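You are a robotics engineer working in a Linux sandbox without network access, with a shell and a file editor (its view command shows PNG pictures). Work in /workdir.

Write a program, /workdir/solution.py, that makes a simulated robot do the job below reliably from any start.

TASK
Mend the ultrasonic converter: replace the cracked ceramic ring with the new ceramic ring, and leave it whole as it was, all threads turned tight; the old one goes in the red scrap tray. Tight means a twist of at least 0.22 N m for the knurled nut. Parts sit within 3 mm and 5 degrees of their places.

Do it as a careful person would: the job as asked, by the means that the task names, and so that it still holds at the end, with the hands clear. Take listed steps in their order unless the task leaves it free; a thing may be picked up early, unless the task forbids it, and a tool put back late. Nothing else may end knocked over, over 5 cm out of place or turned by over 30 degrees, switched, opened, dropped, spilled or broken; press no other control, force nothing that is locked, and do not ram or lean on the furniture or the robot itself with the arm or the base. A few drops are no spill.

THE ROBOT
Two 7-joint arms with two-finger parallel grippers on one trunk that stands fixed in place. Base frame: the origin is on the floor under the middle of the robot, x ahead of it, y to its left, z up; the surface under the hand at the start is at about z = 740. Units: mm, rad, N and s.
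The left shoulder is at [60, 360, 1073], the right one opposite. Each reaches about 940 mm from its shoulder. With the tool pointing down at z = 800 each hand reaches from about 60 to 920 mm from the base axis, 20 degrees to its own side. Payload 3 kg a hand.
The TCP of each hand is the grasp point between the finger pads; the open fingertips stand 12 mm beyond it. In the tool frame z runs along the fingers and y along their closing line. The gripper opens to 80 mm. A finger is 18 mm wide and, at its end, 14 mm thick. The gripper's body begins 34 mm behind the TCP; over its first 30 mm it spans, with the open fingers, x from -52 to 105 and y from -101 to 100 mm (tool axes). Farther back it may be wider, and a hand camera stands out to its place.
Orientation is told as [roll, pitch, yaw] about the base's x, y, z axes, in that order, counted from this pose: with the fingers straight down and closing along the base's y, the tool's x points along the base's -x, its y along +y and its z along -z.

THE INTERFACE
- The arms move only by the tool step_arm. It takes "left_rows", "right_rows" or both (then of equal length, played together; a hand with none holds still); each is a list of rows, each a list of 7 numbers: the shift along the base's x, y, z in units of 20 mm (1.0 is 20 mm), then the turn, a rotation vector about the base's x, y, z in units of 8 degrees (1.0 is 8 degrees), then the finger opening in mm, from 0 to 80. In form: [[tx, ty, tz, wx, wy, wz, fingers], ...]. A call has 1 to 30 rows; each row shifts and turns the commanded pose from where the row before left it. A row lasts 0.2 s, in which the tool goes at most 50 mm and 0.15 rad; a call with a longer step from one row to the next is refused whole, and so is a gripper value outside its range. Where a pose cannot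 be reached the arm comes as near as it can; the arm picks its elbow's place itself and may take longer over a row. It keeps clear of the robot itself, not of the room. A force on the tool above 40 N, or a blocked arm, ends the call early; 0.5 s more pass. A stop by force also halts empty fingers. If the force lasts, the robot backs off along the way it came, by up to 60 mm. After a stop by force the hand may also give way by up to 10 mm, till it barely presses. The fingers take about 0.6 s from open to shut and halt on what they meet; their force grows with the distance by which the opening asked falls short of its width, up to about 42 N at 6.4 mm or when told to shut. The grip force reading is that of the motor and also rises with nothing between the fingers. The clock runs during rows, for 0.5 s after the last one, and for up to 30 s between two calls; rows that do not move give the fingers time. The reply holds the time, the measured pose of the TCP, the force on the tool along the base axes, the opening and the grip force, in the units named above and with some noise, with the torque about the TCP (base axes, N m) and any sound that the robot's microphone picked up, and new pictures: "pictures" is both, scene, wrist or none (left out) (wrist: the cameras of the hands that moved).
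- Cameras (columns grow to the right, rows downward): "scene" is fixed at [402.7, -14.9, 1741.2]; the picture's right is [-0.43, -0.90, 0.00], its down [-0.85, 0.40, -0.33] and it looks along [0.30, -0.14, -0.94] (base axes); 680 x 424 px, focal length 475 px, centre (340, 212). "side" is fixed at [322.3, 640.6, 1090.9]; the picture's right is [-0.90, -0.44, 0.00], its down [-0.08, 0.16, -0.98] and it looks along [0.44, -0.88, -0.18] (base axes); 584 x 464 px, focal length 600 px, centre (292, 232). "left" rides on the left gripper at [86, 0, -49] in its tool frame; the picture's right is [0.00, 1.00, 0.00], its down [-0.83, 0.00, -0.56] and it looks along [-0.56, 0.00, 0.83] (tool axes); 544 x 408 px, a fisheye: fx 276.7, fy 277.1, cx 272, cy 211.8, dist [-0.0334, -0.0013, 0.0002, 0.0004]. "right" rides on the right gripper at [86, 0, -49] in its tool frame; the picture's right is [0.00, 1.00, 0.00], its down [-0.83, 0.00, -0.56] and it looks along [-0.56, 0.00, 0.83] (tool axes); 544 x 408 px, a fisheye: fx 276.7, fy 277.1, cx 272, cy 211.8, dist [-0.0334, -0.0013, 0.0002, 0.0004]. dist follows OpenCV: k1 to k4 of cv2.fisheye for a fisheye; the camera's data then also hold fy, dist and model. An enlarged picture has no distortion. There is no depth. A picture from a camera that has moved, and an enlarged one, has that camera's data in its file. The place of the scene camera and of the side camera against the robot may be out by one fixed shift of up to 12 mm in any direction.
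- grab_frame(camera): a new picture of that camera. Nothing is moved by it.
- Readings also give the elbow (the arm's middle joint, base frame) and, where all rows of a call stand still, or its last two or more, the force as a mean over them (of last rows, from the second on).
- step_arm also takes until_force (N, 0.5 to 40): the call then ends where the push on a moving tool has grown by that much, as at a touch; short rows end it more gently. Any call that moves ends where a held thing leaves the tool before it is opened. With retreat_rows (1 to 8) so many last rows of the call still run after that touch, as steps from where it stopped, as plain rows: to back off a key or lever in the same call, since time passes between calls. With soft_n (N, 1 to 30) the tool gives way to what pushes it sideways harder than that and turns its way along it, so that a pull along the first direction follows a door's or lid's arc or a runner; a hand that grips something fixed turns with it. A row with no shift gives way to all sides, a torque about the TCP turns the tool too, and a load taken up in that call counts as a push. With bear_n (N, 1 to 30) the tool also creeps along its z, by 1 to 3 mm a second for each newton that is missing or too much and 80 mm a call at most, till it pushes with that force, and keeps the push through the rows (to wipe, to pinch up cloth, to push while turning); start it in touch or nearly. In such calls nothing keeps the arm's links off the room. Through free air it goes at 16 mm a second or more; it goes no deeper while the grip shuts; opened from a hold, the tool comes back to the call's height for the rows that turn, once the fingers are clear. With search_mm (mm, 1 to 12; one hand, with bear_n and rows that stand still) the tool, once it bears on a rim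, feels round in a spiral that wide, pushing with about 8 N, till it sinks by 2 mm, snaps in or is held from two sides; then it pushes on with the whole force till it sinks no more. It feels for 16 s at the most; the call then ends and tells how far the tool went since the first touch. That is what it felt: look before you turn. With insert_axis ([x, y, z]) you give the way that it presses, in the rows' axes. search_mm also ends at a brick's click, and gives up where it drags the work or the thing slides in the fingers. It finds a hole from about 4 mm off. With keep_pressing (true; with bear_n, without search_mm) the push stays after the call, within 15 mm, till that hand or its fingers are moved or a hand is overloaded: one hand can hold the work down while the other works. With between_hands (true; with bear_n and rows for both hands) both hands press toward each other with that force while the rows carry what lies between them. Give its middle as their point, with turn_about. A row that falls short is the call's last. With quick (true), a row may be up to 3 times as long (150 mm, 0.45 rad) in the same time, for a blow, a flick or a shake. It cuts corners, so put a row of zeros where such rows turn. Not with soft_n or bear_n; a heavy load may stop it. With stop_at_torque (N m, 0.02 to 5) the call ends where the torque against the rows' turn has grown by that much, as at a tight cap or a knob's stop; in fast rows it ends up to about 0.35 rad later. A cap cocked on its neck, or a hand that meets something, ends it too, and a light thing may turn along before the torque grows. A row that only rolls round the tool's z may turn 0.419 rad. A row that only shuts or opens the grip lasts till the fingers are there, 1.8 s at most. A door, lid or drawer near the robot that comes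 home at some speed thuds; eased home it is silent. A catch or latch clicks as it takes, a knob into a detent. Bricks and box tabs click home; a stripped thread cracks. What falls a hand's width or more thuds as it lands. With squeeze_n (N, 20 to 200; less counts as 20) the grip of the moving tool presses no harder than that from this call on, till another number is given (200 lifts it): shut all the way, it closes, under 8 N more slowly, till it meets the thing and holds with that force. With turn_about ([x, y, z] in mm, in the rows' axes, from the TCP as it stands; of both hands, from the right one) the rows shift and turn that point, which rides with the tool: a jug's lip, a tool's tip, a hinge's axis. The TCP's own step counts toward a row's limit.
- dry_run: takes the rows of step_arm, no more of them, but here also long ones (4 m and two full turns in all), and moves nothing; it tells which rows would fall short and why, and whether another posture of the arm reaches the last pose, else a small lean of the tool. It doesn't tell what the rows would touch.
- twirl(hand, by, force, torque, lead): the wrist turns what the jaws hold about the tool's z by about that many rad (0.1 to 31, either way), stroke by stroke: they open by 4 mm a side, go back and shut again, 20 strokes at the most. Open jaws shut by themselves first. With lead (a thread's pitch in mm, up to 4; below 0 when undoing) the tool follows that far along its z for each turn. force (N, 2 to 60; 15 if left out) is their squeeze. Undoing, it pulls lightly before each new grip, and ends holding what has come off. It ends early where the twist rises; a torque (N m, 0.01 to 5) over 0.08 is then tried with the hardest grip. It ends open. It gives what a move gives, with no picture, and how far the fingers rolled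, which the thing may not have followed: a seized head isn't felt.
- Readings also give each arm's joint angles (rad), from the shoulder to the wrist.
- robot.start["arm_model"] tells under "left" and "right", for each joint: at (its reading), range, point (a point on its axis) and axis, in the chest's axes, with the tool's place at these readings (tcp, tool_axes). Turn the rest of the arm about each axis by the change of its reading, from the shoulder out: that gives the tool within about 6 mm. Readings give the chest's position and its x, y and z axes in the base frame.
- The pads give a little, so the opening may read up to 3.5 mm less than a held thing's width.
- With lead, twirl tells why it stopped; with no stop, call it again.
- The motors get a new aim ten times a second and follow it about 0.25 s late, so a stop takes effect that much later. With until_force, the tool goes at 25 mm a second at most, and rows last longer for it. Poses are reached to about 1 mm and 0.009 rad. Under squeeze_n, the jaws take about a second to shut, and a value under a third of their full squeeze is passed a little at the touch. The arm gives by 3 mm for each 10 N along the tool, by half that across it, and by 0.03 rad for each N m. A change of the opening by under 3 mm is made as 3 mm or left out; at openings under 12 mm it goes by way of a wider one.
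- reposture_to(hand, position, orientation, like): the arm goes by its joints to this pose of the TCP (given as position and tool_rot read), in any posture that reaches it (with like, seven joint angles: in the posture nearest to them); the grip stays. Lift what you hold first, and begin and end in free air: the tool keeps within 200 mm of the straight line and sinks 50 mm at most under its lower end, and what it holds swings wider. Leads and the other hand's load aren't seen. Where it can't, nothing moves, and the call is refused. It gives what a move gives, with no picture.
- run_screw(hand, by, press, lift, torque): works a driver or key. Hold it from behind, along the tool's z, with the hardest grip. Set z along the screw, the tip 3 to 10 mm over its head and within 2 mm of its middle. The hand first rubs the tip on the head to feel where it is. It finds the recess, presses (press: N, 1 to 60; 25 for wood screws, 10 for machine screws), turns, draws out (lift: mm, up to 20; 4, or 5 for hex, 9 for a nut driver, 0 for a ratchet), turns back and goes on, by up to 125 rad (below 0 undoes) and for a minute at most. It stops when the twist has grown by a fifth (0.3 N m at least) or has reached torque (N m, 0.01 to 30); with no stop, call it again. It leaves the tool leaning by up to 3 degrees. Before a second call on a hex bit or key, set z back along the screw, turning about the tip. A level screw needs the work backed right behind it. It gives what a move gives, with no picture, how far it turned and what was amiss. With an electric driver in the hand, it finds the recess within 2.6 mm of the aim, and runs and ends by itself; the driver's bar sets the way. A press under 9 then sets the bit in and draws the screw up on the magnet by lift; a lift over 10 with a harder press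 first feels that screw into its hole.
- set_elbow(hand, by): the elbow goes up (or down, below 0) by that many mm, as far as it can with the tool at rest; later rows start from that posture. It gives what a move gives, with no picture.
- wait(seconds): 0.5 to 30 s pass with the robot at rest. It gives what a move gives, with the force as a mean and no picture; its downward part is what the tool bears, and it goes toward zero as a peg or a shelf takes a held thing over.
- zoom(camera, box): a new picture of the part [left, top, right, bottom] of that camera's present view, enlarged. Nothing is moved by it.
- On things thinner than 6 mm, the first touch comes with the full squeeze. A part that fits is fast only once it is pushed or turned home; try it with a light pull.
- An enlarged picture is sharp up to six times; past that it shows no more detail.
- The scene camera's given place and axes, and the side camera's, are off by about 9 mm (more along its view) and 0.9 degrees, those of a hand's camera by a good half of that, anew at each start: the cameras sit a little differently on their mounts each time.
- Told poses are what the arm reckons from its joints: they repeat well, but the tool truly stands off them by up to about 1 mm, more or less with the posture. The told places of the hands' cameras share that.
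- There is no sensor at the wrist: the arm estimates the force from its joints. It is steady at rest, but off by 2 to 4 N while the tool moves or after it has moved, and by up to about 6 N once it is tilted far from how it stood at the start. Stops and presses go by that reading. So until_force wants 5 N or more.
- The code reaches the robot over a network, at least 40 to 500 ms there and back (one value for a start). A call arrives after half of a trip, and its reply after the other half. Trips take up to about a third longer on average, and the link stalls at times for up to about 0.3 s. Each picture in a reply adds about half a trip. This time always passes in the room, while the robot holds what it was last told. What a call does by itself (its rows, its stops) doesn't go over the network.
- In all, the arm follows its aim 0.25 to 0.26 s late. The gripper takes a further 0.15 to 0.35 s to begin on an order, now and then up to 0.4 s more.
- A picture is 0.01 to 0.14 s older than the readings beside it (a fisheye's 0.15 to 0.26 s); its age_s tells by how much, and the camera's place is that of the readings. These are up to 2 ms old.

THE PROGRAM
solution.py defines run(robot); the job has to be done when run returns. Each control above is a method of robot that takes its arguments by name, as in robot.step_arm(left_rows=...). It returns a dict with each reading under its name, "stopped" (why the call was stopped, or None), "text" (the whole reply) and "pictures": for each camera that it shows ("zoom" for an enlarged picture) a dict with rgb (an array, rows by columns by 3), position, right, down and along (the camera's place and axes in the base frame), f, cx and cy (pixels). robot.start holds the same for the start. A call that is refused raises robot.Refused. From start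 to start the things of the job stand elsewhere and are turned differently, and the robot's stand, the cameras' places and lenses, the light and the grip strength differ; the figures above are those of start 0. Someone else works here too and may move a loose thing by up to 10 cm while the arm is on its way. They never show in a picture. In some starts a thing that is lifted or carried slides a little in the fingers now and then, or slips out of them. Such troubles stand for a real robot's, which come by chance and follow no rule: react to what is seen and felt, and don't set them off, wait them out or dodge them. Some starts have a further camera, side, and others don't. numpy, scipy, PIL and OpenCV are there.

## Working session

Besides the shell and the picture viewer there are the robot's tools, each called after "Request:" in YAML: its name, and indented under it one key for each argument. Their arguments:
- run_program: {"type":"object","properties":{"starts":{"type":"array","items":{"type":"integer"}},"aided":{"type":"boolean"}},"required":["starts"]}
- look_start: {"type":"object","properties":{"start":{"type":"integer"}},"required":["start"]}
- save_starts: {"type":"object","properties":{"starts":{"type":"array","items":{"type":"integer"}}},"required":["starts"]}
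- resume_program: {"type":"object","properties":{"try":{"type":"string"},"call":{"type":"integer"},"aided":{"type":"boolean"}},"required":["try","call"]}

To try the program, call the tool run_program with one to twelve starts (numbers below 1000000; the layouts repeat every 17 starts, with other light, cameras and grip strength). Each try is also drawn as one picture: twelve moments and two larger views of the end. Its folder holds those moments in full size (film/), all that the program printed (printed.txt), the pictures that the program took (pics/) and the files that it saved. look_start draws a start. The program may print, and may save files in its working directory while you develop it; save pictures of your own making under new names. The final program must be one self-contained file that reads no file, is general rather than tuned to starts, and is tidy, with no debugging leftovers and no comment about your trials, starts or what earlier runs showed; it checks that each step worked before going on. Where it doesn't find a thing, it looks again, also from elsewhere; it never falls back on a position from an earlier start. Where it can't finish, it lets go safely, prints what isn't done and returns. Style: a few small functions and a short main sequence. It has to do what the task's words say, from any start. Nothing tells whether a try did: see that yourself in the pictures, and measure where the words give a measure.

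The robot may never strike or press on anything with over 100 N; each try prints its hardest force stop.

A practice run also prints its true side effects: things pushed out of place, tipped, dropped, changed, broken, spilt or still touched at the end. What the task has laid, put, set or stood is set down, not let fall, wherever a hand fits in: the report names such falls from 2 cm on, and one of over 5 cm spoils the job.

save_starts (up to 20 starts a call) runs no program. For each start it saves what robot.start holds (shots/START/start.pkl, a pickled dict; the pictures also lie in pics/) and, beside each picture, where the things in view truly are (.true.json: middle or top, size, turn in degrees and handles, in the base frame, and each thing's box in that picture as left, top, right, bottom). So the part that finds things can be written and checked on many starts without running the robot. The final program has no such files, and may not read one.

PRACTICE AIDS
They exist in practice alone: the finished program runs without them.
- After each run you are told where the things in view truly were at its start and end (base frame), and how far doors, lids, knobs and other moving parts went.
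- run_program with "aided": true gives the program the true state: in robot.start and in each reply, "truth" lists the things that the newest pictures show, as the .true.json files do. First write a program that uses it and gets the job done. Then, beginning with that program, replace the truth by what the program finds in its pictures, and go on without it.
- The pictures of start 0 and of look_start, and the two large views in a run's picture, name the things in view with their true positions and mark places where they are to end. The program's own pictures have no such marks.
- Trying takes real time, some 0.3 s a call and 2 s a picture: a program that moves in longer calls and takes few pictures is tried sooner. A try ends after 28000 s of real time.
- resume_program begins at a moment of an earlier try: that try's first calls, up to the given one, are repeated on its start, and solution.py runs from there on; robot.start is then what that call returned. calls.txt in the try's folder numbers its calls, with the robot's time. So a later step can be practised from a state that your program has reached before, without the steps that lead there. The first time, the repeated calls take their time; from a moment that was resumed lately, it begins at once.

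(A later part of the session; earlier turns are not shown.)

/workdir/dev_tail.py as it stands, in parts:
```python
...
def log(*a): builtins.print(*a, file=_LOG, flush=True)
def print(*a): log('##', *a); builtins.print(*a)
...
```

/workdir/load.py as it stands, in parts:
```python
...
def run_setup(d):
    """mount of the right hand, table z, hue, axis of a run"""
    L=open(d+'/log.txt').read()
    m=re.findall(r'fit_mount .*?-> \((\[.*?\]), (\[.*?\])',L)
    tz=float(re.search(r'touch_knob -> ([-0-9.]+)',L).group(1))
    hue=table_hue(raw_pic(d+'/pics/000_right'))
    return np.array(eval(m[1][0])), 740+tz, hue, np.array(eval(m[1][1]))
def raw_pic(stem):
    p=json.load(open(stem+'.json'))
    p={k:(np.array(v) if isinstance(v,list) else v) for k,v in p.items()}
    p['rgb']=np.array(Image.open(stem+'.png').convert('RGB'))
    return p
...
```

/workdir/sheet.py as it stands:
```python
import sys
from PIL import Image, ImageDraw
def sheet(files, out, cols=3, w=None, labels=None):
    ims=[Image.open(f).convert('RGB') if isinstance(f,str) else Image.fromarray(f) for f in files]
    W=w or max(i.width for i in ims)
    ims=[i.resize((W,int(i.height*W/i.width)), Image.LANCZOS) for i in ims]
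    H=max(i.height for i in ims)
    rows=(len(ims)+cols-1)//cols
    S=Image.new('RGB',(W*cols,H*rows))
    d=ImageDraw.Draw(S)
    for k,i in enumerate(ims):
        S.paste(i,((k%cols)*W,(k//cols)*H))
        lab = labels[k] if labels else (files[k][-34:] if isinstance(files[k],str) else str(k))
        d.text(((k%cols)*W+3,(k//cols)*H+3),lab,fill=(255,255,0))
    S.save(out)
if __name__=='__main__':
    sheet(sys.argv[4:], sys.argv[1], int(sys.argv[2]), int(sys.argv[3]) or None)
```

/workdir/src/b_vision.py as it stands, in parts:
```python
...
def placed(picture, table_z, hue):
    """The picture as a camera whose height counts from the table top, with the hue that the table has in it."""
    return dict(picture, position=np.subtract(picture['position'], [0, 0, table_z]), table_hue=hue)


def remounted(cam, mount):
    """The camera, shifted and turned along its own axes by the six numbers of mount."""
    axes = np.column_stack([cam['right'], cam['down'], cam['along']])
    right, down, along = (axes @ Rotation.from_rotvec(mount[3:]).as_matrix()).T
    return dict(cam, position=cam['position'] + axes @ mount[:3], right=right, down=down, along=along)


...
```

```bash
cd /workdir && cat src/d_job.py
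```

```text
# ---------------------------------------------------------------- the job

# foot and tab: how the part lies; tcp and turn: how the arm takes it.
Grasp = namedtuple('Grasp', 'arm foot tab tcp turn')


def grasp_of(arm, part, foot, yaw, pitch=0.0, tab=0.0, tab_radius=TAB_RADIUS):
    """The electrode is taken by its tab, everything else round its middle."""
    xy = foot[:2] + (tab_radius * heading(tab) if part == ELECTRODE else 0)
    z = foot[2] + part.grip + 3 * (pitch != 0)
    return Grasp(arm, foot, tab, np.array([*xy, z]), np.array([0, pitch, arm.unwound(xy, yaw)]))


def plan_grasp(arms, room, part, foot, tab=0.0, pitches=(0, -0.2, -0.35, 0.35, 0.6), failed_yaws=()):
    """The grasp that is within reach and keeps well clear; upright and with the first arm where that will do."""
    yaws = (tab + np.pi, tab) if part == ELECTRODE else np.radians(np.arange(-180, 180, 10))
    options = []
    for arm, yaw, pitch in product(arms, yaws, pitches):
        grasp = grasp_of(arm, part, foot, yaw, pitch, tab)
        if all(arm.reaches(grasp.tcp[:2], z, grasp.turn) for z in (grasp.tcp[2], HIGH)):
            clearance = min(room.clearance(grasp.tcp[:2], grasp.turn, part.width), 10)
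            failures = sum(abs(wrapped(yaw - failed)) < 0.4 for failed in failed_yaws)
            cost = 8 * (arm is not arms[0]) + 5 * (pitch != 0) + 10 * abs(pitch) + abs(grasp.turn[2]) + 4 * failures
            options.append((clearance - cost, grasp))
    if not options:
        raise Setback(f'the {part.name} is out of reach')
    return max(options, key=lambda option: option[0])[1]


class Job:
    """The steps of the repair. Each begins by looking how things stand, so each may be tried again."""

    def __init__(self, robot):
        self.arms = [Arm(robot, 'right'), Arm(robot, 'left')]     # the first one works on the converter
        self.overview = [placed(picture, TABLE_Z, table_hue(picture)) for picture in robot.start['pictures'].values()]
        self.axis = None          # of the converter
        self.tab = None           # the direction in which the electrode's tab has to stand
        self.tray = None          # where the scrap tray was last
        self.places = {}          # and each loose part, by name
        self.failed_yaws = []     # of the grasps since the last one that held

    @property
    def arm(self):
        return self.arms[0]

    def attempt(self, step, *parts):
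        for _ in range(TRIES):
            try:
                self.free_hands()
                return step(*parts)
            except (Setback, self.arm.robot.Refused) as setback:
                print(f'Setback: {setback}')
        raise Unfinished(' '.join([step.__name__.replace('_', ' '), *(part.name for part in parts)]))

    def free_hands(self):
        """Opens the empty hands, sets down what a hand still holds, and takes the hands up out of the way."""
        for arm in sorted(self.arms, key=lambda arm: arm.load is not None):
            part = arm.load
            if part and arm.holds(part):
                arm.rise(CLEAR, speed=40)
                self.set_down(arm, *self.free_place(arm, part, arm.pose[:2]), slack=40)
            elif part:
                self.places[part.name] = arm.pose[:2].copy()
                arm.release()
            elif arm.opening == 0:
                arm.grip(arm.reply[f'{arm.side}_gripper_width'] + 12)
            arm.rise(HIGH, speed=80)

    # ------------------------------------------------------------ looking round

    def hover(self, arm, xy, z=HIGH, yaw=0.0):
        """Brings one hand over xy, with the other one out of its way."""
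        self.arms[arm is self.arm].rest()
        arm.rise(CLEAR if arm.load else HIGH)
        arm.go(xy, z, upright(yaw))

    def nearest_arm(self, xy):
        """The working arm where it comes near xy, else the one that comes nearer."""
        return min(self.arms, key=lambda arm: distance(arm.towards(xy), xy) + 30 * (arm is not self.arm))

    def viewpoints(self, near):
        """Goes from place to place over the table, beginning at near; yields each hand that has arrived."""
        others = [self.axis + shift for shift in product((-150, 20), (-480, -300, -130, 130, 300))]
        for xy in [near, *sorted(others, key=lambda xy: distance(xy, near))]:
            arm = self.nearest_arm(xy)
            self.hover(arm, arm.towards(xy), HIGH + 30)
            yield arm

    def find_converter(self):
        """Finds the converter's axis, and learns from its knob how high the table is and how the cameras sit."""
        rough, self.overview = spot_cover(self.overview or self.look_afresh()), None
        if rough is None:
            raise Setback('no converter in sight')
        self.arms.sort(key=lambda arm: distance(arm.shoulder[:2], rough))
        main, helper = self.arms
        pictures = self.circle(main, rough)
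        self.axis = self.calibrate(main, pictures, rough)
        helper.table_z = main.table_z = main.table_z + self.touch_knob()
        for arm in self.arms:
            arm.note(arm.reply, halted=True)
        self.axis = self.calibrate(main, pictures, rough)
        self.calibrate(helper, self.circle(helper, self.axis), self.axis)

    def look_afresh(self):
        cams = []
        for arm in self.arms:
            self.hover(arm, arm.shoulder[:2] + [500, -0.6 * arm.shoulder[1]], 350)
            cams.append(arm.look())
        return cams

    def circle(self, arm, xy):
        """Pictures of the knob from several sides and heights."""
        bearing, z, pictures = arm.bearing(xy), HIGH + 12 + 0.6 * distance(arm.towards(xy), xy), []
        for back, aside, up, turn in ((0, 0, 70, -1.4), (0, 0, 0, -1.4), (10, 40, 0, -0.3), (10, -40, 0, -0.3),
                                      (0, 0, 0, 0.7), (0, 0, 70, 1.7), (0, 0, 0, 1.7), (30, 0, 40, 0)):
            shift = aside * heading(bearing + np.pi / 2) - back * heading(bearing)
            self.hover(arm, arm.towards(xy, z + up) + shift, z + up, bearing + arm.sense * turn)
            pictures.append(arm.picture([*xy, KNOB_TOP], 50))
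        return pictures

    def calibrate(self, arm, pictures, xy):
        arm.mount = np.zeros(6)
        mount, knob, misfit = fit_mount([arm.camera(picture) for picture in pictures], xy)
        if misfit > 0.8:
            raise Setback(f'the pictures of the {arm.side} hand do not agree on the knob')
        arm.mount = mount
        return knob

    def touch_knob(self):
        """How far the top of the knob is felt to be above its place."""
        self.hover(self.arm, self.axis, HIGH + 10)
        self.arm.grip(0)
        short = self.arm.lower(KNOB_TOP + FINGERTIP - 15)
        self.arm.rise(HIGH)
        if short < 2:
            raise Setback('the fingers did not meet the knob')
        return short - 15

    def on_stud(self, part):
        """Looks at the converter: the picture, and the foot of the part if it is the topmost there, else None."""
        self.hover(self.arm, self.axis)
        cam = self.arm.look([*self.axis, part.seat + part.rims[0][0] + 5], 55)
        return cam, find_part(cam, part, self.axis, np.arange(part.seat - 2, min(part.seat + 30, STUD_TIP + 2)), 3)

    def confirm(self, part):
        """The same, for a part that has to be there."""
        cam, foot = self.on_stud(part)
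        if foot is None:
            raise Setback(f'the {part.name} is not on the converter')
        return cam, foot

    def locate(self, part):
        """Finds a loose part on the table: its foot, the direction of its tab if any, and the room round it."""
        last = self.places.get(part.name, self.axis + [-60, 130])
        others = [self.axis, *(xy for name, xy in self.places.items() if name != part.name)]
        for arm in self.viewpoints(last):
            whole = arm.look()
            for xy in sorted(spot_parts(whole, part), key=lambda xy: distance(xy, last)):
                cam = distance(others, xy).min() > 20 and arm.look([*xy, part.rims[0][0]], 55)
                foot = find_part(cam, part, xy, SUPPORTS, 12) if cam else None
                if foot is not None:
                    self.places[part.name] = foot[:2]
                    if distance(arm.pose[:2], arm.towards(foot[:2])) > 60:
                        return self.locate(part)
                    tab = tab_angle(cam, foot) if part == ELECTRODE else 0.0
                    return foot, tab, Room(whole, without=(part, foot[:2]))
        raise Setback(f'the {part.name} is nowhere to be seen')

    def free_place(self, arm, part, near, pitch=0.0):
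        """A bare place near a point, and a turn for the hand there; roomy and in the working arm's reach if it can be."""
        self.hover(arm, arm.towards(np.array([self.axis[0] - 170, near[1]]), 300), 300)
        room = Room(arm.look())
        places = sorted(plane(near, 0, 450, 10)[..., :2].reshape(-1, 2), key=lambda xy: distance(xy, near))
        for fetcher, ease, yaw, xy in product((self.arm, arm), (1, 0.6), (0, np.pi / 2, -np.pi / 2), places):
            turn = np.array([0, pitch, yaw])
            if (room.least(room.bare, [xy]) > ease * (110 if part == COVER else 55)
                    and room.least(room.edge, [xy]) > ease * 80
                    and all(distance(each.towards(xy), xy) < 1 for each in (arm, fetcher))
                    and arm.reaches(xy, part.grip, turn) and room.clearance(xy, turn, part.width) > ease * 15):
                return xy, turn
        raise Setback(f'no room for the {part.name}')

    def find_tray(self):
        """The middle of the tray, and the room round it."""
        for arm in self.viewpoints(self.axis + [-60, -190] if self.tray is None else self.tray):
            whole = arm.look()
            middle = spot_tray(whole)
            if middle is not None:
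                self.tray = middle
                if distance(arm.pose[:2], arm.towards(middle)) > 40:
                    return self.find_tray()
                return middle, Room(whole)
        raise Setback('the scrap tray is nowhere to be seen')

    # ------------------------------------------------------------ handling parts

    def reach_for(self, part, grasp):
        """Brings the open fingers down round a part."""
        arm = grasp.arm
        arm.opening = part.width + 16
        arm.go(grasp.tcp[:2], turn=grasp.turn)
        arm.go(z=grasp.tcp[2] + 25, speed=25, feel=8)
        if arm.lower(grasp.tcp[2]) > 4.5:
            raise Setback(f'the fingers did not get down round the {part.name}')

    def pick(self, part, grasp):
        """Takes a part from the table, after a last look from close by."""
        arm, tab, (_, pitch, yaw) = grasp.arm, grasp.tab, grasp.turn
        self.failed_yaws.append(yaw)
        self.hover(arm, arm.towards(grasp.tcp[:2]))
        arm.opening = part.width + 16
        arm.go(grasp.tcp[:2], turn=grasp.turn)
        arm.go(z=grasp.tcp[2] + 35, speed=25, feel=8)
        cam = arm.look(grasp.foot + [0, 0, part.rims[0][0]])
        upturned = find_upturned(cam, part, grasp.foot[:2], tab)
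        foot = find_part(cam, part, grasp.foot[:2], SUPPORTS, 8) if upturned is None else upturned
        if foot is None:
            raise Setback(f'the {part.name} is no longer where it was')
        if part == ELECTRODE and upturned is None:
            tab = tab_angle(cam, foot)
            yaw += wrapped(2 * (tab - yaw)) / 2
        self.reach_for(part, grasp_of(arm, part, foot, yaw, pitch, tab, TAB_RADIUS + 5 * (upturned is not None)))
        arm.seize(part, foot)
        self.failed_yaws.clear()
        arm.rise(foot[2] + 15, speed=40)
        if upturned is not None:
            self.turn_over(arm)
            raise Setback(f'the {part.name} lay upside down')

    def set_down(self, arm, xy, turn, z=CLEAR, floor=0, slack=6):
        """Carries the part at height z to xy, and lets go once it stands, at most slack above the floor."""
        part = arm.load
        arm.rise(z)
        arm.go(xy, z, turn)
        arm.lower(floor - 5)
        if arm.pose[2] > floor + slack:
            raise Setback(f'something is in the way of the {part.name}')
        self.places[part.name] = arm.pose[:2].copy()
        arm.release()
        arm.rise(HIGH)

    def turn_over(self, giver):
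        """Passes a part to the other hand, which comes from the opposite side and so holds it the other way up."""
        part, taker = giver.load, self.arms[giver is self.arm]
        taken = part._replace(width=2 * part.rims[0][1][0])     # by the rim, where the giver's fingers are not
        meeting, side = np.array([self.axis[0] - 170, 0]), np.array([0, np.sign(taker.shoulder[1])])
        giver.rise(CLEAR)
        giver.go(meeting - 200 * side, HANDOVER, [side[1] * np.pi / 2, np.pi / 4, 0])
        giver.go(meeting)
        taker.opening = taken.width + 18
        taker.go(meeting + 200 * side, HANDOVER, [-side[1] * np.pi / 2, np.pi / 4 * (1 if part == ELECTRODE else -1), 0])
        taker.go(meeting + 40 * side)
        taker.go(meeting - 2 * side, speed=15, feel=8)
        taker.seize(taken, taker.pose[:3] - [*(FINGERTIP * side), 0])
        giver.release()
        giver.go(giver.aim[:2] - 50 * side, speed=60)
        giver.rest()
        taker.go(turn=upright(0))

    def survey(self, part):
        """How a loose part is best taken, and the room round it."""
        foot, tab, room = self.locate(part)
        return plan_grasp(self.arms, room, part, foot, tab, failed_yaws=self.failed_yaws), room

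    def relocate(self, part, grasp, room):
        """Moves a loose part to a free place, close above the table if the way is clear."""
        place, turn = self.free_place(grasp.arm, part, grasp.foot[:2], grasp.turn[1])
        self.pick(part, grasp)
        way = zip(np.linspace(grasp.foot[:2], place, 20), np.linspace(grasp.turn, turn, 20))
        clear = all(room.clearance(*pose, part.width) > 0 for pose in way)
        self.set_down(grasp.arm, place, turn, 35 if clear else KNOB_TOP + 12)

    def bring_near(self, part):
        """The working arm's upright grasp on a loose part; where there is none, the cover or the part is first moved."""
        grasp, room = self.survey(part)
        by_cover = part != COVER and distance(self.places.get(COVER.name, np.inf), grasp.foot[:2]) < 140
        if by_cover and room.clearance(grasp.tcp[:2], grasp.turn, part.width) < 3:
            self.relocate(COVER, *self.survey(COVER))
            grasp, room = self.survey(part)
        for _ in range(2):
            if grasp.arm is self.arm and grasp.turn[1] == 0:
                return grasp
            self.relocate(part, grasp, room)
            grasp, room = self.survey(part)
        raise Setback(f'the {part.name} stays out of easy reach')

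    def take_off(self, part, cam, foot):
        """Draws the topmost part up off the stud."""
        arm = self.arm
        foot = np.array([*self.axis, part.seat if foot[2] < part.seat + 3 else foot[2]])
        tab = tab_angle(cam, foot) if part == ELECTRODE else np.pi
        if part == UPPER_RING:
            self.loosen()
        self.reach_for(part, grasp_of(arm, part, foot, tab + np.pi, tab=tab))
        if part == NUT:
            self.unscrew()
        else:
            arm.seize(part, foot)
        arm.rise(arm.aim[2] + 15, speed=12)
        arm.rise(STUD_TIP - 5, speed=40)
        if part in (UPPER_RING, ELECTRODE):
            self.check_below(part)
        arm.rise(CLEAR, speed=40)

    def loosen(self):
        """Squeezes the tab against the upper ring, since the electrode clings to the rings."""
        arm = self.arm
        arm.opening = 62
        arm.go(self.axis + 3 * heading(self.tab), turn=upright(arm.unwound(self.axis, self.tab - np.pi / 2)))
        arm.lower(ELECTRODE.seat + ELECTRODE.grip)
        arm.grip(0)
        arm.grip(62)
        arm.rise(STUD_TIP + 20, speed=60)

    def check_below(self, part):
        """Makes sure that the next part has not come up with this one; if it has, puts both back."""
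        arm, below = self.arm, STACK[STACK.index(part) + 1]
        cam = arm.look([*self.axis, part.seat], 55)
        if find_part(cam, below, self.axis, below.seat + np.arange(-2, 4), 3) is None:
            arm.lower(part.seat - 2)
            arm.release()
            arm.rise(STUD_TIP + 20, speed=60)
            self.loosen()
            raise Setback(f'the {below.name} came up with the {part.name}')

    def unscrew(self):
        """Undoes the nut until a light pull lifts it."""
        arm = self.arm
        for _ in range(8):
            arm.twirl(-20, torque=1.0)
            arm.seize(NUT, arm.pose[:3] - [0, 0, NUT.grip])
            z = arm.aim[2]
            if not arm.move(z=z + 8, speed=8, feel=8):
                return
            arm.move(z=z, speed=8)
            arm.release()
            arm.go(self.axis, NUT.seat + NUT.grip + 6, speed=12)
        raise Setback('the nut does not come off')

    def put_on(self, part):
        """Lowers the part in the hand over the stud, and lets go once it is down."""
        arm = self.arm
        yaw = self.tab + np.pi * (arm.offset[0] < 0) if part == ELECTRODE else 0.0
        self.hover(arm, self.axis, CLEAR, arm.unwound(self.axis, yaw))
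        if part not in (ELECTRODE, COVER):     # the fingers hide these
            self.measure_hold(part)
            arm.go(self.axis, CLEAR)
        highest = THREAD_START + 3.5 if part == NUT else part.seat + 5
        if arm.lower(highest - 9) > 9:
            arm.step([np.zeros(6)] * 5, bear_n=8, search_mm=4)
            if arm.lower(highest - 9) > 9:
                raise Setback(f'the {part.name} does not go on')
        self.places[part.name] = self.axis
        arm.release()
        arm.rise(HIGH, speed=80)

    def measure_hold(self, part):
        """Looks where the jaws have centred the part and whether it has slid in them, and allows for both."""
        arm = self.arm
        cam = arm.look(arm.pose[:3] + [0, 0, part.rims[0][0]], 55)
        score, foot = fit_foot(cam, part.rims, arm.pose[:2], arm.pose[2] + np.arange(-7, 4), 9)
        shift = (foot - arm.pose[:3]) @ tool_axes(arm.pose[3:])
        if score < 0.35:
            raise Setback(f'the {part.name} sits askew in the fingers')
        arm.shift_point(shift if np.linalg.norm(shift) > 3.5 else shift * [0, 1, 0])

    def tighten(self, foot):
        """Runs the nut down until the twist is reached three times running, and looks whether it is down."""
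        arm, firm = self.arm, 0
        self.reach_for(NUT, grasp_of(arm, NUT, np.array([*self.axis, foot[2]]), 0.0))
        for _ in range(12):
            arm.go(z=NUT.seat + NUT.grip + 3.5, speed=12)
            firm = firm + 1 if arm.twirl(1 if firm else 31, TWIST) else 0
            if firm == 3:
                break
        arm.rise(HIGH, speed=80)
        if firm < 3 or self.confirm(NUT)[1][2] > NUT.seat + 2.5:
            raise Setback('the nut is not tight on the back block')

    def press_cover(self):
        """Presses the cover home with the shut fingers, and feels whether it is as low as at first."""
        self.hover(self.arm, self.axis, HIGH + 5)
        self.arm.grip(0)
        self.arm.lower(KNOB_TOP + FINGERTIP - 3)
        self.arm.move(z=KNOB_TOP + FINGERTIP - 18, speed=5, feel=28)
        if self.touch_knob() > 0.9:
            raise Setback('the cover is not home')

    # ------------------------------------------------------------ the steps

    def find_spare(self):
        self.bring_near(NEW_RING)

    def put_aside(self, part):
        """Takes the topmost part off and lays it on the table."""
        cam, foot = self.on_stud(part)
        if foot is not None:
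            if part == NUT and self.tab is None:
                self.tab = tab_angle(cam, [*self.axis, ELECTRODE.seat])
            place = self.free_place(self.arm, part, self.axis)
            self.hover(self.arm, self.axis)
            self.take_off(part, cam, foot)
            self.set_down(self.arm, *place)
        self.locate(part)

    def is_the_cracked_one(self, part):
        if part != UPPER_RING:
            return part == LOWER_RING
        cam, foot = self.confirm(part)
        return is_cracked(cam, part, foot)

    def scrap(self, ring):
        """Lays the cracked ring in the tray."""
        arm = self.arm
        middle, room = self.find_tray()
        cam, foot = self.on_stud(ring)
        if foot is None:
            self.pick(ring, self.bring_near(ring))
        else:
            self.take_off(ring, cam, foot)
        self.hover(arm, arm.towards(middle), CLEAR)
        whole = arm.look()
        if spot_tray(whole) is None or distance(spot_tray(whole), middle) > 10:
            middle, room = self.find_tray()
        turn = plan_grasp([arm], room, ring, np.array([*middle, TRAY_FLOOR]), pitches=[0]).turn
        self.set_down(arm, middle, turn, floor=TRAY_FLOOR)
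        if distance(self.locate(ring)[0][:2], self.find_tray()[0]) > 40:
            raise Setback('the cracked ring is not in the tray')

    def install(self, part):
        """Puts a part in its place in the converter, and makes it fast if it is the nut or the cover."""
        if distance(self.places[part.name], self.axis) > 30 or self.on_stud(part)[1] is None:
            self.pick(part, self.bring_near(part))
            self.put_on(part)
        cam, foot = self.confirm(part)
        if part == NUT:
            self.tighten(foot)
        elif part == COVER:
            self.press_cover()
        elif foot[2] > part.seat + 2.5 or part == ELECTRODE and abs(wrapped(tab_angle(cam, foot) - self.tab)) > 0.05:
            self.take_off(part, cam, foot)
            self.put_on(part)
            raise Setback(f'the {part.name} did not sit right')

    def withdraw(self):
        for arm in self.arms:
            arm.rest()


def mend(job):
    job.attempt(job.find_converter)
    job.attempt(job.find_spare)
    aside = []
    for part in STACK:
        if job.attempt(job.is_the_cracked_one, part):
            job.attempt(job.scrap, part)
            break
        job.attempt(job.put_aside, part)
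        aside.append(part)
    for part in [NEW_RING._replace(seat=part.seat), *reversed(aside)]:
        job.attempt(job.install, part)


def run(robot):
    job = Job(robot)
    try:
        mend(job)
        print('The converter is mended.')
    except Unfinished as step:
        print(f'Not done: the job got no further than "{step}".')
    try:
        job.attempt(job.withdraw)
    except Unfinished:
        print('Not done: the hands could not be taken back.')
```

```bash
cd /workdir && cat load.py && cat dev_tail.py && cat summ.py && cat t_hue.py && ls runs | tail -30
```

```text
import pickle, json, glob, time
for f in sorted(glob.glob('src/*.py')):
    exec(compile(open(f).read(), f, 'exec'))
from sheet import sheet
MOUNTS=pickle.load(open('mounts.pkl','rb'))
def start_of(n): return pickle.load(open(f'shots/{n}/start.pkl','rb'))
def mk(pic, mount, hue):
    return remounted(dict(pic, position=np.subtract(pic['position'],[0,0,740]), table_hue=hue), mount)
def room_image(cam, room):
    im=np.exp(colours(cam,room.grid))-8
    im=im.clip(0,255).astype(np.uint8)
    for d,c in ((room.edge,(255,255,0)),(room.bare,(255,0,255)),(room.low,(0,255,255)),(room.tall,(255,255,255))):
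        m=d<0; im[m&~ndimage.binary_erosion(m)]=c
    return im[::-1,::-1].copy()

import re, os
from PIL import Image
def run_setup(d):
    """mount of the right hand, table z, hue, axis of a run"""
    L=open(d+'/log.txt').read()
    m=re.findall(r'fit_mount .*?-> \((\[.*?\]), (\[.*?\])',L)
    tz=float(re.search(r'touch_knob -> ([-0-9.]+)',L).group(1))
    hue=table_hue(raw_pic(d+'/pics/000_right'))
    return np.array(eval(m[1][0])), 740+tz, hue, np.array(eval(m[1][1]))
def raw_pic(stem):
    p=json.load(open(stem+'.json'))
    p={k:(np.array(v) if isinstance(v,list) else v) for k,v in p.items()}
    p['rgb']=np.array(Image.open(stem+'.png').convert('RGB'))
    return p
def run_pics(d,kind='zoom'):
    mount,tz,hue,axis=run_setup(d)
    for f in sorted(glob.glob(d+f'/pics/*_{kind}.png')):
        p=raw_pic(f[:-4])
        yield f, remounted(placed(p,tz,hue),mount)


# ======================================================================== development only
import builtins, traceback, time as _time
_LOG = open('log.txt', 'w')
_NPIC = [0]
def log(*a): builtins.print(*a, file=_LOG, flush=True)
def print(*a): log('##', *a); builtins.print(*a)
def _r(v, n=1):
    if isinstance(v, Part): return v.name
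    if isinstance(v, Arm): return v.side
    if isinstance(v, Grasp): return 'Grasp(%s %s %s %s)' % (v.arm.side, _r(v.foot), _r(v.tcp), _r(np.degrees(v.turn)))
    if isinstance(v, (dict, Room, Job)): return '.'
    if isinstance(v, (tuple, list)): return '(' + ', '.join(str(_r(x, n)) for x in v[:8]) + ')'
    if isinstance(v, np.ndarray): return np.round(v.astype(float), n).tolist() if v.size < 9 else '[..]'
    if isinstance(v, (float, np.floating)): return round(float(v), 2)
    return v
class Spy:
    def __init__(s, robot): s.r = robot; s.start = robot.start; s.Refused = robot.Refused; s.n = 0; s.last = {}
    def __getattr__(s, name):
        def call(**kw):
            r = getattr(s.r, name)(**kw); s.n += 1
            side = 'left' if ('left_rows' in kw or kw.get('hand') == 'left' or kw.get('camera') == 'left') else 'right'
            opts = {k: v for k, v in kw.items() if k not in ('left_rows', 'right_rows', 'hand', 'camera') and v != 'none'}
            rows = kw.get(side + '_rows')
            if name == 'zoom': log('      %4d zoom' % s.n)
            else: log('      %4d t=%.0f %s %s %s %s p=%s r=%s F=%s w=%s/%s %s %s %s' % (s.n, r['t'], side[0], name[:5], '%dx->%g' % (len(rows), rows[-1][6]) if rows else '', opts or '', _r(np.array(r[side + '_position']) - [0, 0, 740]), _r(np.degrees(r[side + '_tool_rot'])), r[side + '_wrist_force'], r[side + '_gripper_width'], r[side + '_finger_force'], (r['stopped'] or '')[:110], r.get('fingers rolled', ''), [l for l in r['text'].split('\n') if 'sound' in l or 'heard' in l or 'search' in l or 'rolled' in l] or ''))
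            if name == 'zoom':
                ts = ['%s %g,%g z%g y%g%s' % (t['name'].replace('ceramic ', '').split()[-1 if 'crack' not in t['name'] else 0], *t['centre'][:2], t['foot_top_z'][0] - 740, t['yaw'], ' TILT %g' % t['tilt'] if t['tilt'] else '') for t in r.get('truth') or [] if 'centre' in t and t['name'] != 'leaflet']
                if ts: log('           true', ' | '.join(ts))
            return r
        return call
_DEPTH = [0]
def _traced(f, name):
    def g(*a, **k):
        shown = [_r(x) for x in a if not isinstance(x, (Job, dict, Room))]
        if name[0].isupper(): log('  ' * 0 + '>' * (_DEPTH[0] + 1), name[1:], *shown)
        _DEPTH[0] += 1; t0 = _time.process_time()
        try: out = f(*a, **k)
        finally: _DEPTH[0] -= 1
        if out is not None or not name[0].isupper(): log('=' * (_DEPTH[0] + 1), name.lstrip('J'), *([] if name[0].isupper() else shown[:2]), '->', _r(out, 3 if 'mount' in name else 1), '' if name[0].isupper() else '%.1fs' % (_time.process_time() - t0))
        return out
    g.__name__ = f.__name__
    return g
for _n, _f in list(vars(Job).items()):
    if callable(_f) and not _n.startswith('_') and _n not in ('hover', 'viewpoints', 'nearest_arm', 'attempt', 'free_hands'):
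        setattr(Job, _n, _traced(_f, 'J' + _n))
for _n in ('fit_foot', 'fit_mount', 'spot_parts', 'spot_tray', 'spot_cover', 'tab_angle', 'is_cracked', 'plan_grasp'):
    globals()[_n] = _traced(globals()[_n], _n)
_run = run
def run(robot):
    try: _run(Spy(robot))
    except Exception:
        log(traceback.format_exc()); builtins.print('CRASH', traceback.format_exc()[-300:])
import sys,re,glob
for d in sys.argv[1:]:
    L=open(d+'/log.txt').read().split('\n')
    print('==',d,len(L))
    for i,l in enumerate(L):
        if l.startswith('##') or 'Traceback' in l or 'Error' in l or 'search_mm' in l:
            top=[x for x in L[:i] if x.startswith('> ')]
            n=[x.split()[0] for x in L[:i] if re.match(r'\s+\d+ ',x)]
            print('  line',i,'call',n[-1] if n else '',top[-1][:30] if top else '','|',l[:170].strip())
exec(open('load.py').read())
import sys
d='runs/035_start100'
mount,tz,hue,axis=run_setup(d)
print('table hue',hue)
fs=sorted(glob.glob(d+'/pics/*_zoom.png'),key=lambda f:int(f.split('/')[-1].split('_')[0]))
n=0
for f in fs[16:40]:
    p=raw_pic(f[:-4]); cam=remounted(placed(p,tz,hue),mount)
    s,foot=fit_foot(cam,NEW_RING.rims,np.array([692,72.]),SUPPORTS,12)
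    grid,inside=face(NEW_RING,foot)
    rgb=np.exp(colours(cam,grid))[inside]-8
    ring=plane(foot,0,35,2); m=distance(ring[...,:2],foot[:2])>30
    print(f[-13:-9],np.round(cam['position']),round(s,2),np.median(rgb,0).round(),np.median(hues(cam,grid)[inside],0).round(2),'table',np.median((np.exp(colours(cam,ring))-8)[m],0).round(),np.median(hues(cam,ring)[m],0).round(2))
027_start28
027_start29
027_start30
027_start35
027_start36
027_start37
027_start38
027_start39
027_start40
027_start50
027_start51
028_start36
029_start27
030_start27
031_start29
032_start36
033_start37
034_start37
035_start100
035_start101
035_start102
035_start103
035_start104
035_start105
035_start106
035_start107
035_start108
035_start109
035_start110
035_start111
```

```bash
cd /workdir && grep -n "tab_angle" runs/035_start10[0-3]/log.txt | cut -c1-200 | head -60; ls runs/035_start101 runs/035_start101/pics | head -40
```

```text
runs/035_start100/log.txt:711:== tab_angle (770.15, -58.49, 96) -> 3.15 0.2s
runs/035_start100/log.txt:927:=== tab_angle [770.1, -58.5, 96.0] -> 3.07 0.1s
runs/035_start100/log.txt:955:=== tab_angle [611.8, 182.1, 0.0] -> 0.02 0.1s
runs/035_start100/log.txt:6892:===== tab_angle [612.2, 182.2, 0.0] -> 0.03 0.1s
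runs/035_start100/log.txt:6910:===== tab_angle [611.9, 182.1, 0.0] -> 3.12 0.1s
runs/035_start100/log.txt:6934:===== tab_angle [672.8, 113.0, 0.0] -> 0.02 0.1s
runs/035_start100/log.txt:6952:===== tab_angle [672.8, 112.9, 0.0] -> 3.16 0.1s
runs/035_start100/log.txt:6977:===== tab_angle [613.9, 173.9, 0.0] -> 0.02 0.1s
runs/035_start100/log.txt:6992:===== tab_angle [613.9, 173.9, 0.0] -> 0.02 0.1s
runs/035_start100/log.txt:7006:=== tab_angle [613.8, 173.7, 0.0] -> 3.13 0.1s
runs/035_start100/log.txt:7030:== tab_angle [770.4, -58.6, 96.0] -> 3.12 0.1s
runs/035_start101/log.txt:139:== tab_angle (769.15, -59.72, 96) -> 3.15 0.2s
runs/035_start101/log.txt:296:=== tab_angle [769.2, -59.7, 96.0] -> 3.15 0.2s
runs/035_start101/log.txt:324:=== tab_angle [610.7, -310.0, 0.0] -> -0.05 0.2s
runs/035_start101/log.txt:435:===== tab_angle [610.5, -310.1, 0.0] -> -0.04 0.1s
runs/035_start101/log.txt:449:=== tab_angle [610.4, -310.1, 0.0] -> 3.14 0.2s
runs/035_start101/log.txt:473:== tab_angle [769.3, -59.0, 96.0] -> 3.15 0.2s
runs/035_start102/log.txt:139:== tab_angle (769.01, -59.95, 96) -> 3.13 0.2s
runs/035_start102/log.txt:296:=== tab_angle [769.0, -60.0, 96.0] -> 3.09 0.2s
runs/035_start102/log.txt:324:=== tab_angle [770.1, -388.9, 0.0] -> 0.02 0.1s
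runs/035_start102/log.txt:435:===== tab_angle [770.1, -389.2, 0.0] -> 0.01 0.1s
runs/035_start102/log.txt:449:=== tab_angle [770.0, -389.5, 0.0] -> 3.15 0.2s
runs/035_start102/log.txt:473:== tab_angle [769.3, -59.4, 96.0] -> 3.13 0.2s
runs/035_start103/log.txt:179:== tab_angle (770.3, -61.35, 96) -> 3.14 0.2s
runs/035_start103/log.txt:381:=== tab_angle [770.3, -61.4, 96.0] -> 3.22 0.1s
runs/035_start103/log.txt:409:=== tab_angle [630.9, -372.5, 0.0] -> -0.07 0.1s
runs/035_start103/log.txt:520:===== tab_angle [630.6, -372.5, 0.0] -> -0.06 0.1s
runs/035_start103/log.txt:534:=== tab_angle [630.9, -372.5, 0.0] -> 3.14 0.2s
runs/035_start103/log.txt:558:== tab_angle [770.7, -60.9, 96.0] -> 3.14 0.2s
runs/035_start101:
calls.txt
film
film.png
log.txt
pics
printed.txt
solution.py

runs/035_start101/pics:
000_left.json
000_left.png
000_right.json
000_right.png
000_scene.json
000_scene.png
000_side.json
000_side.png
004_right.json
004_right.png
005_zoom.json
005_zoom.png
007_right.json
007_right.png
008_zoom.json
008_zoom.png
011_right.json
011_right.png
012_zoom.json
012_zoom.png
014_right.json
014_right.png
015_zoom.json
015_zoom.png
018_right.json
018_right.png
019_zoom.json
019_zoom.png
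021_right.json
021_right.png
```

```bash
cd /workdir && cat > t_tab.py <<'EOF'
exec(open('load.py').read())
import sys
def cases(pattern='runs/035_*'):
    for d in sorted(glob.glob(pattern)):
        L=open(d+'/log.txt').read().split('\n')
        try: mount,tz,hue,axis=run_setup(d)
        except Exception: continue
        last=None; side=None
        for i,l in enumerate(L):
            m=re.match(r'\s+(\d+) zoom',l)
            if m: last=int(m.group(1))
            m=re.match(r'\s+(\d+) t=\d+ (.)',l)
            if m: side=m.group(2)
            m=re.match(r'=+ tab_angle [\[(](.*?)[\])] -> (\S+)',l)
            if m and side=='r':
                foot=np.array(eval('['+m.group(1)+']'))
                if foot[2]>50: continue
                f=d+'/pics/%03d_zoom'%last
                if not os.path.exists(f+'.png'): continue
                yield d,f,remounted(placed(raw_pic(f),tz,hue),mount),foot,float(m.group(2))
if __name__=='__main__':
    fs=[]
    for d,f,cam,foot,old in cases():
        print(f,np.round(cam['position']-foot),old)
        if cam['position'][2]>200: fs.append(f+'.png')
    print(len(fs))
    os.system('python3 sheet.py v/a.png 5 300 '+' '.join(fs[::2][:15]))
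EOF
python3 t_tab.py
```

```text
runs/035_start100/pics/4390_zoom [  76. -100.  275.] 0.02
runs/035_start102/pics/273_zoom [-181.  456.  267.] 3.15
runs/035_start103/pics/331_zoom [ -9. 126. 273.] 3.14
runs/035_start108/pics/238_zoom [ 69. 291. 201.] -0.02
runs/035_start111/pics/316_zoom [  9. 111. 270.] 3.1
5
```

```bash
cd /workdir && ls runs/035_start101/pics | wc -l; ls runs/035_start101/pics | grep png | tr '\n' ' '; grep -n -B8 "tab_angle \[610.7" runs/035_start101/log.txt | cut -c1-160; head -30 runs/035_start101/calls.txt | cut -c1-120
```

```text
286
000_left.png 000_right.png 000_scene.png 000_side.png 004_right.png 005_zoom.png 007_right.png 008_zoom.png 011_right.png 012_zoom.png 014_right.png 015_zoom.png 018_right.png 019_zoom.png 021_right.png 022_zoom.png 025_right.png 026_zoom.png 028_right.png 030_zoom.png 042_left.png 043_zoom.png 046_left.png 047_zoom.png 049_left.png 050_zoom.png 053_left.png 054_zoom.png 056_left.png 057_zoom.png 060_left.png 061_zoom.png 063_left.png 064_zoom.png 067_left.png 068_zoom.png 073_right.png 074_right.png 076_zoom.png 078_right.png 079_zoom.png 082_right.png 103_right.png 104_right.png 105_zoom.png 107_right.png 108_zoom.png 111_right.png 145_right.png 146_right.png 147_zoom.png 149_right.png 150_zoom.png 152_right.png 171_right.png 172_right.png 173_zoom.png 175_right.png 176_zoom.png 178_right.png 179_zoom.png 181_right.png 198_right.png 199_zoom.png 208_right.png 209_right.png 210_zoom.png 212_right.png 214_zoom.png 216_right.png 225_right.png 226_zoom.png 236_right.png 237_right.png 238_zoom.png 240_right.png 242_right.png 243_zoom.png 255_right.png 263_right.png 264_right.png 265_zoom.png 267_right.png 269_right.png 270_right.png 272_zoom.png 276_right.png 277_zoom.png 286_right.png 287_zoom.png 296_right.png 297_zoom.png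 299_right.png 300_right.png 301_zoom.png 305_right.png 306_zoom.png 322_right.png 323_zoom.png 325_right.png 326_right.png 327_zoom.png 331_right.png 332_zoom.png 342_right.png 343_zoom.png 351_right.png 352_zoom.png 354_right.png 355_right.png 356_zoom.png 360_right.png 361_zoom.png 371_right.png 372_zoom.png 380_right.png 381_zoom.png 383_right.png 384_right.png 385_zoom.png 389_right.png 390_zoom.png 394_right.png 395_right.png 396_zoom.png 398_right.png 399_right.png 400_zoom.png 404_right.png 405_zoom.png 414_right.png 415_zoom.png 423_right.png 425_zoom.png 445_right.png 446_zoom.png 448_right.png 449_right.png 450_zoom.png 454_right.png 455_zoom.png 470_right.png 471_zoom.png 316-       204 t=507 r step_ 6x->22  p=[585.3, -310.1, 189.8] r=[0.1, -0.3, 0.1] F=[-0.9, -2.0, 0.1] w=22.2/0.1   
317->> locate electrode
318-       205 t=508 r step_ 2x->22  p=[609.5, -310.1, 220.6] r=[-0.4, 0.3, -0.4] F=[0.1, -2.3, 0.9] w=22.2/0.1   
319-       206 t=508 r step_ 1x->22 {'pictures': 'wrist'} p=[609.3, -310.0, 220.5] r=[-0.3, 0.2, -0.4] F=[0.0, -2.4, 1.0] w=22.2/0.0   
320-=== spot_parts electrode -> ([609.1, -310.5]) 0.2s
321-       207 t=510 r step_ 1x->22 {'pictures': 'wrist'} p=[609.3, -310.0, 220.5] r=[-0.3, 0.3, -0.4] F=[0.0, -2.4, 1.0] w=22.2/0.0   
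322-       208 zoom
323-=== fit_foot ((2, (19, 7.5))) [609.1, -310.5] -> (0.93, [610.7, -310.0, 0.0]) 0.1s
324:=== tab_angle [610.7, -310.0, 0.0] -> -0.05 0.2s
1 2.1 s step_arm
2 5.4 s step_arm
3 6.2 s step_arm
4 6.4 s zoom
5 7.7 s step_arm
6 8.5 s step_arm
7 8.6 s zoom
8 10.9 s step_arm
9 11.7 s step_arm
10 11.9 s zoom
11 13.2 s step_arm
12 14.1 s step_arm
13 14.2 s zoom
14 16.5 s step_arm
15 17.3 s step_arm
16 17.4 s zoom
17 19.7 s step_arm
18 20.5 s step_arm
19 20.7 s zoom
20 22.1 s step_arm
21 22.9 s step_arm
22 23.1 s zoom
23 26.4 s step_arm
24 27.2 s step_arm
25 27.3 s zoom
26 29.0 s step_arm
27 30.7 s step_arm
28 32.8 s step_arm
29 34.0 s step_arm
30 35.5 s step_arm
```

```bash
cd /workdir && cat > t_tab.py <<'EOF'
exec(open('load.py').read())
import sys
def cases(patterns=('runs/035_*','runs/027_*')):
    for d in sorted(sum([glob.glob(p) for p in patterns],[])):
        L=open(d+'/log.txt').read().split('\n')
        try: mount,tz,hue,axis=run_setup(d)
        except Exception: continue
        zs=sorted(glob.glob(d+'/pics/*_zoom.png'),key=lambda f:int(f.split('/')[-1].split('_')[0]))
        if len(zs)!=sum(bool(re.match(r'\s+(\d+) zoom',l)) for l in L): continue
        k=-1; side=None
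        for i,l in enumerate(L):
            m=re.match(r'\s+(\d+) zoom',l)
            if m: k+=1
            m=re.match(r'\s+(\d+) t=\d+ (.)',l)
            if m: side=m.group(2)
            m=re.match(r'=+ tab_angle [\[(](.*?)[\])] -> (\S+)',l)
            if m and side=='r':
                foot=np.array(eval('['+m.group(1)+']'))
                if foot[2]>50: continue
                f=zs[k][:-4]
                yield d,f,remounted(placed(raw_pic(f),tz,hue),mount),foot,float(m.group(2))
if __name__=='__main__':
    fs=[]
    for d,f,cam,foot,old in cases():
        print(f,np.round(cam['position']-foot),old)
        if cam['position'][2]>200: fs.append(f+'.png')
    print(len(fs))
    os.system('python3 sheet.py v/a.png 5 300 '+' '.join(fs[::3][:15]))
EOF
python3 t_tab.py | cut -c1-90 | head -80
```

```text
runs/027_start27/pics/270_zoom [-93.   1. 276.] -0.01
runs/027_start27/pics/333_zoom [-95.   3. 276.] -0.03
runs/027_start27/pics/338_zoom [-72.   6. 115.] 3.19
runs/027_start28/pics/272_zoom [-80.   0. 261.] -0.0
runs/027_start28/pics/335_zoom [-78.  -0. 261.] 0.0
runs/027_start28/pics/340_zoom [-54.  -0.  95.] 3.1
runs/027_start29/pics/243_zoom [-79.  -0. 260.] 0.0
runs/027_start30/pics/243_zoom [-86.   6. 270.] -0.07
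runs/027_start30/pics/306_zoom [-85.   7. 271.] -0.08
runs/027_start30/pics/313_zoom [-69.  12.  87.] 3.15
runs/027_start30/pics/331_zoom [-85.   7. 270.] -0.08
runs/027_start30/pics/336_zoom [-61.  11. 104.] 3.12
runs/027_start35/pics/269_zoom [-94.   3. 278.] -0.03
runs/027_start35/pics/370_zoom [-94.   2. 279.] -0.02
runs/027_start35/pics/375_zoom [-69.   2. 112.] 3.11
runs/027_start36/pics/276_zoom [-79.  15. 263.] 5.93
runs/027_start36/pics/372_zoom [-87.   1. 264.] 5.95
runs/027_start36/pics/378_zoom [-59.  20. 106.] 5.92
runs/027_start37/pics/272_zoom [-88.   1. 271.] -0.01
runs/027_start37/pics/345_zoom [-86.   0. 271.] -0.01
runs/027_start37/pics/350_zoom [-63.   2. 104.] 3.11
runs/027_start37/pics/363_zoom [-85.   0. 271.] -0.0
runs/027_start37/pics/368_zoom [-63.   1. 105.] 3.13
runs/027_start38/pics/275_zoom [-85.  -5. 265.] 0.06
runs/027_start38/pics/338_zoom [-84.  -3. 266.] 0.04
runs/027_start38/pics/343_zoom [-61.  -7.  99.] 3.14
runs/027_start39/pics/271_zoom [-85.   1. 261.] -0.01
runs/027_start39/pics/334_zoom [-84.   1. 261.] -0.02
runs/027_start39/pics/339_zoom [-60.   3.  94.] 3.15
runs/027_start40/pics/292_zoom [-89.   0. 273.] -0.0
runs/027_start40/pics/356_zoom [-88.  -1. 274.] 0.01
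runs/027_start40/pics/362_zoom [-64.  -2. 106.] 3.12
runs/027_start50/pics/239_zoom [-88.  -4. 274.] 0.05
runs/027_start50/pics/302_zoom [-87.  -4. 273.] 0.04
runs/027_start50/pics/307_zoom [-62.  -6. 107.] 3.12
runs/027_start51/pics/241_zoom [-93.  -3. 276.] 0.03
runs/027_start51/pics/304_zoom [-91.  -2. 275.] 0.02
runs/027_start51/pics/309_zoom [-68.  -2. 108.] 3.21
runs/035_start100/pics/665_zoom [-90.  -2. 275.] 0.02
runs/035_start100/pics/4433_zoom [-90.  -3. 275.] 0.03
runs/035_start100/pics/4440_zoom [-75.  -4.  91.] 3.12
runs/035_start100/pics/4457_zoom [-90.  -2. 276.] 0.02
runs/035_start100/pics/4464_zoom [-75.  -5.  93.] 3.16
runs/035_start100/pics/4482_zoom [-90.  -2. 274.] 0.02
runs/035_start100/pics/4486_zoom [-90.  -2. 274.] 0.02
runs/035_start100/pics/4491_zoom [-65.  -4. 108.] 3.13
runs/035_start101/pics/238_zoom [-86.   4. 271.] -0.05
runs/035_start101/pics/301_zoom [-85.   4. 271.] -0.04
runs/035_start101/pics/306_zoom [-60.   6. 103.] 3.14
runs/035_start102/pics/239_zoom [-82.  -2. 267.] 0.02
runs/035_start102/pics/302_zoom [-81.  -1. 268.] 0.01
runs/035_start102/pics/308_zoom [-57.  -1. 100.] 3.15
runs/035_start103/pics/304_zoom [-85.   6. 272.] -0.07
runs/035_start103/pics/366_zoom [-86.   5. 273.] -0.06
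runs/035_start103/pics/371_zoom [-63.   8. 106.] 3.14
runs/035_start104/pics/280_zoom [-80.   2. 263.] -0.03
runs/035_start104/pics/342_zoom [-81.   2. 262.] -0.03
runs/035_start104/pics/347_zoom [-58.   3.  95.] 3.15
runs/035_start105/pics/270_zoom [-85.   1. 262.] -0.01
runs/035_start105/pics/332_zoom [-85.   3. 262.] -0.04
runs/035_start105/pics/337_zoom [-61.   4.  95.] 3.19
runs/035_start106/pics/272_zoom [-94.   4. 270.] -0.04
runs/035_start106/pics/335_zoom [-92.   2. 270.] -0.02
runs/035_start106/pics/343_zoom [-79.   3.  72.] 3.22
runs/035_start106/pics/360_zoom [-90.   1. 266.] -0.01
runs/035_start106/pics/366_zoom [-69.   3. 104.] 3.14
runs/035_start107/pics/270_zoom [-81.  -0. 268.] 0.0
runs/035_start107/pics/332_zoom [-80.  -2. 267.] 0.03
runs/035_start107/pics/338_zoom [-56.  -4. 101.] 3.09
runs/035_start108/pics/278_zoom [-90.   2. 272.] -0.02
runs/035_start108/pics/343_zoom [-91.   0. 272.] -0.0
runs/035_start108/pics/348_zoom [-66.   1. 104.] 3.13
runs/035_start109/pics/287_zoom [-82.   4. 272.] -0.05
runs/035_start109/pics/350_zoom [-81.   3. 271.] -0.04
runs/035_start109/pics/355_zoom [-57.   6. 104.] 3.11
runs/035_start110/pics/271_zoom [-86.  -2. 272.] 0.02
runs/035_start110/pics/334_zoom [-86.  -2. 272.] 0.02
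runs/035_start110/pics/339_zoom [-62.  -2. 104.] 3.12
runs/035_start111/pics/288_zoom [-80.   2. 270.] -0.03
runs/035_start111/pics/351_zoom [-80.   1. 270.] -0.02
```

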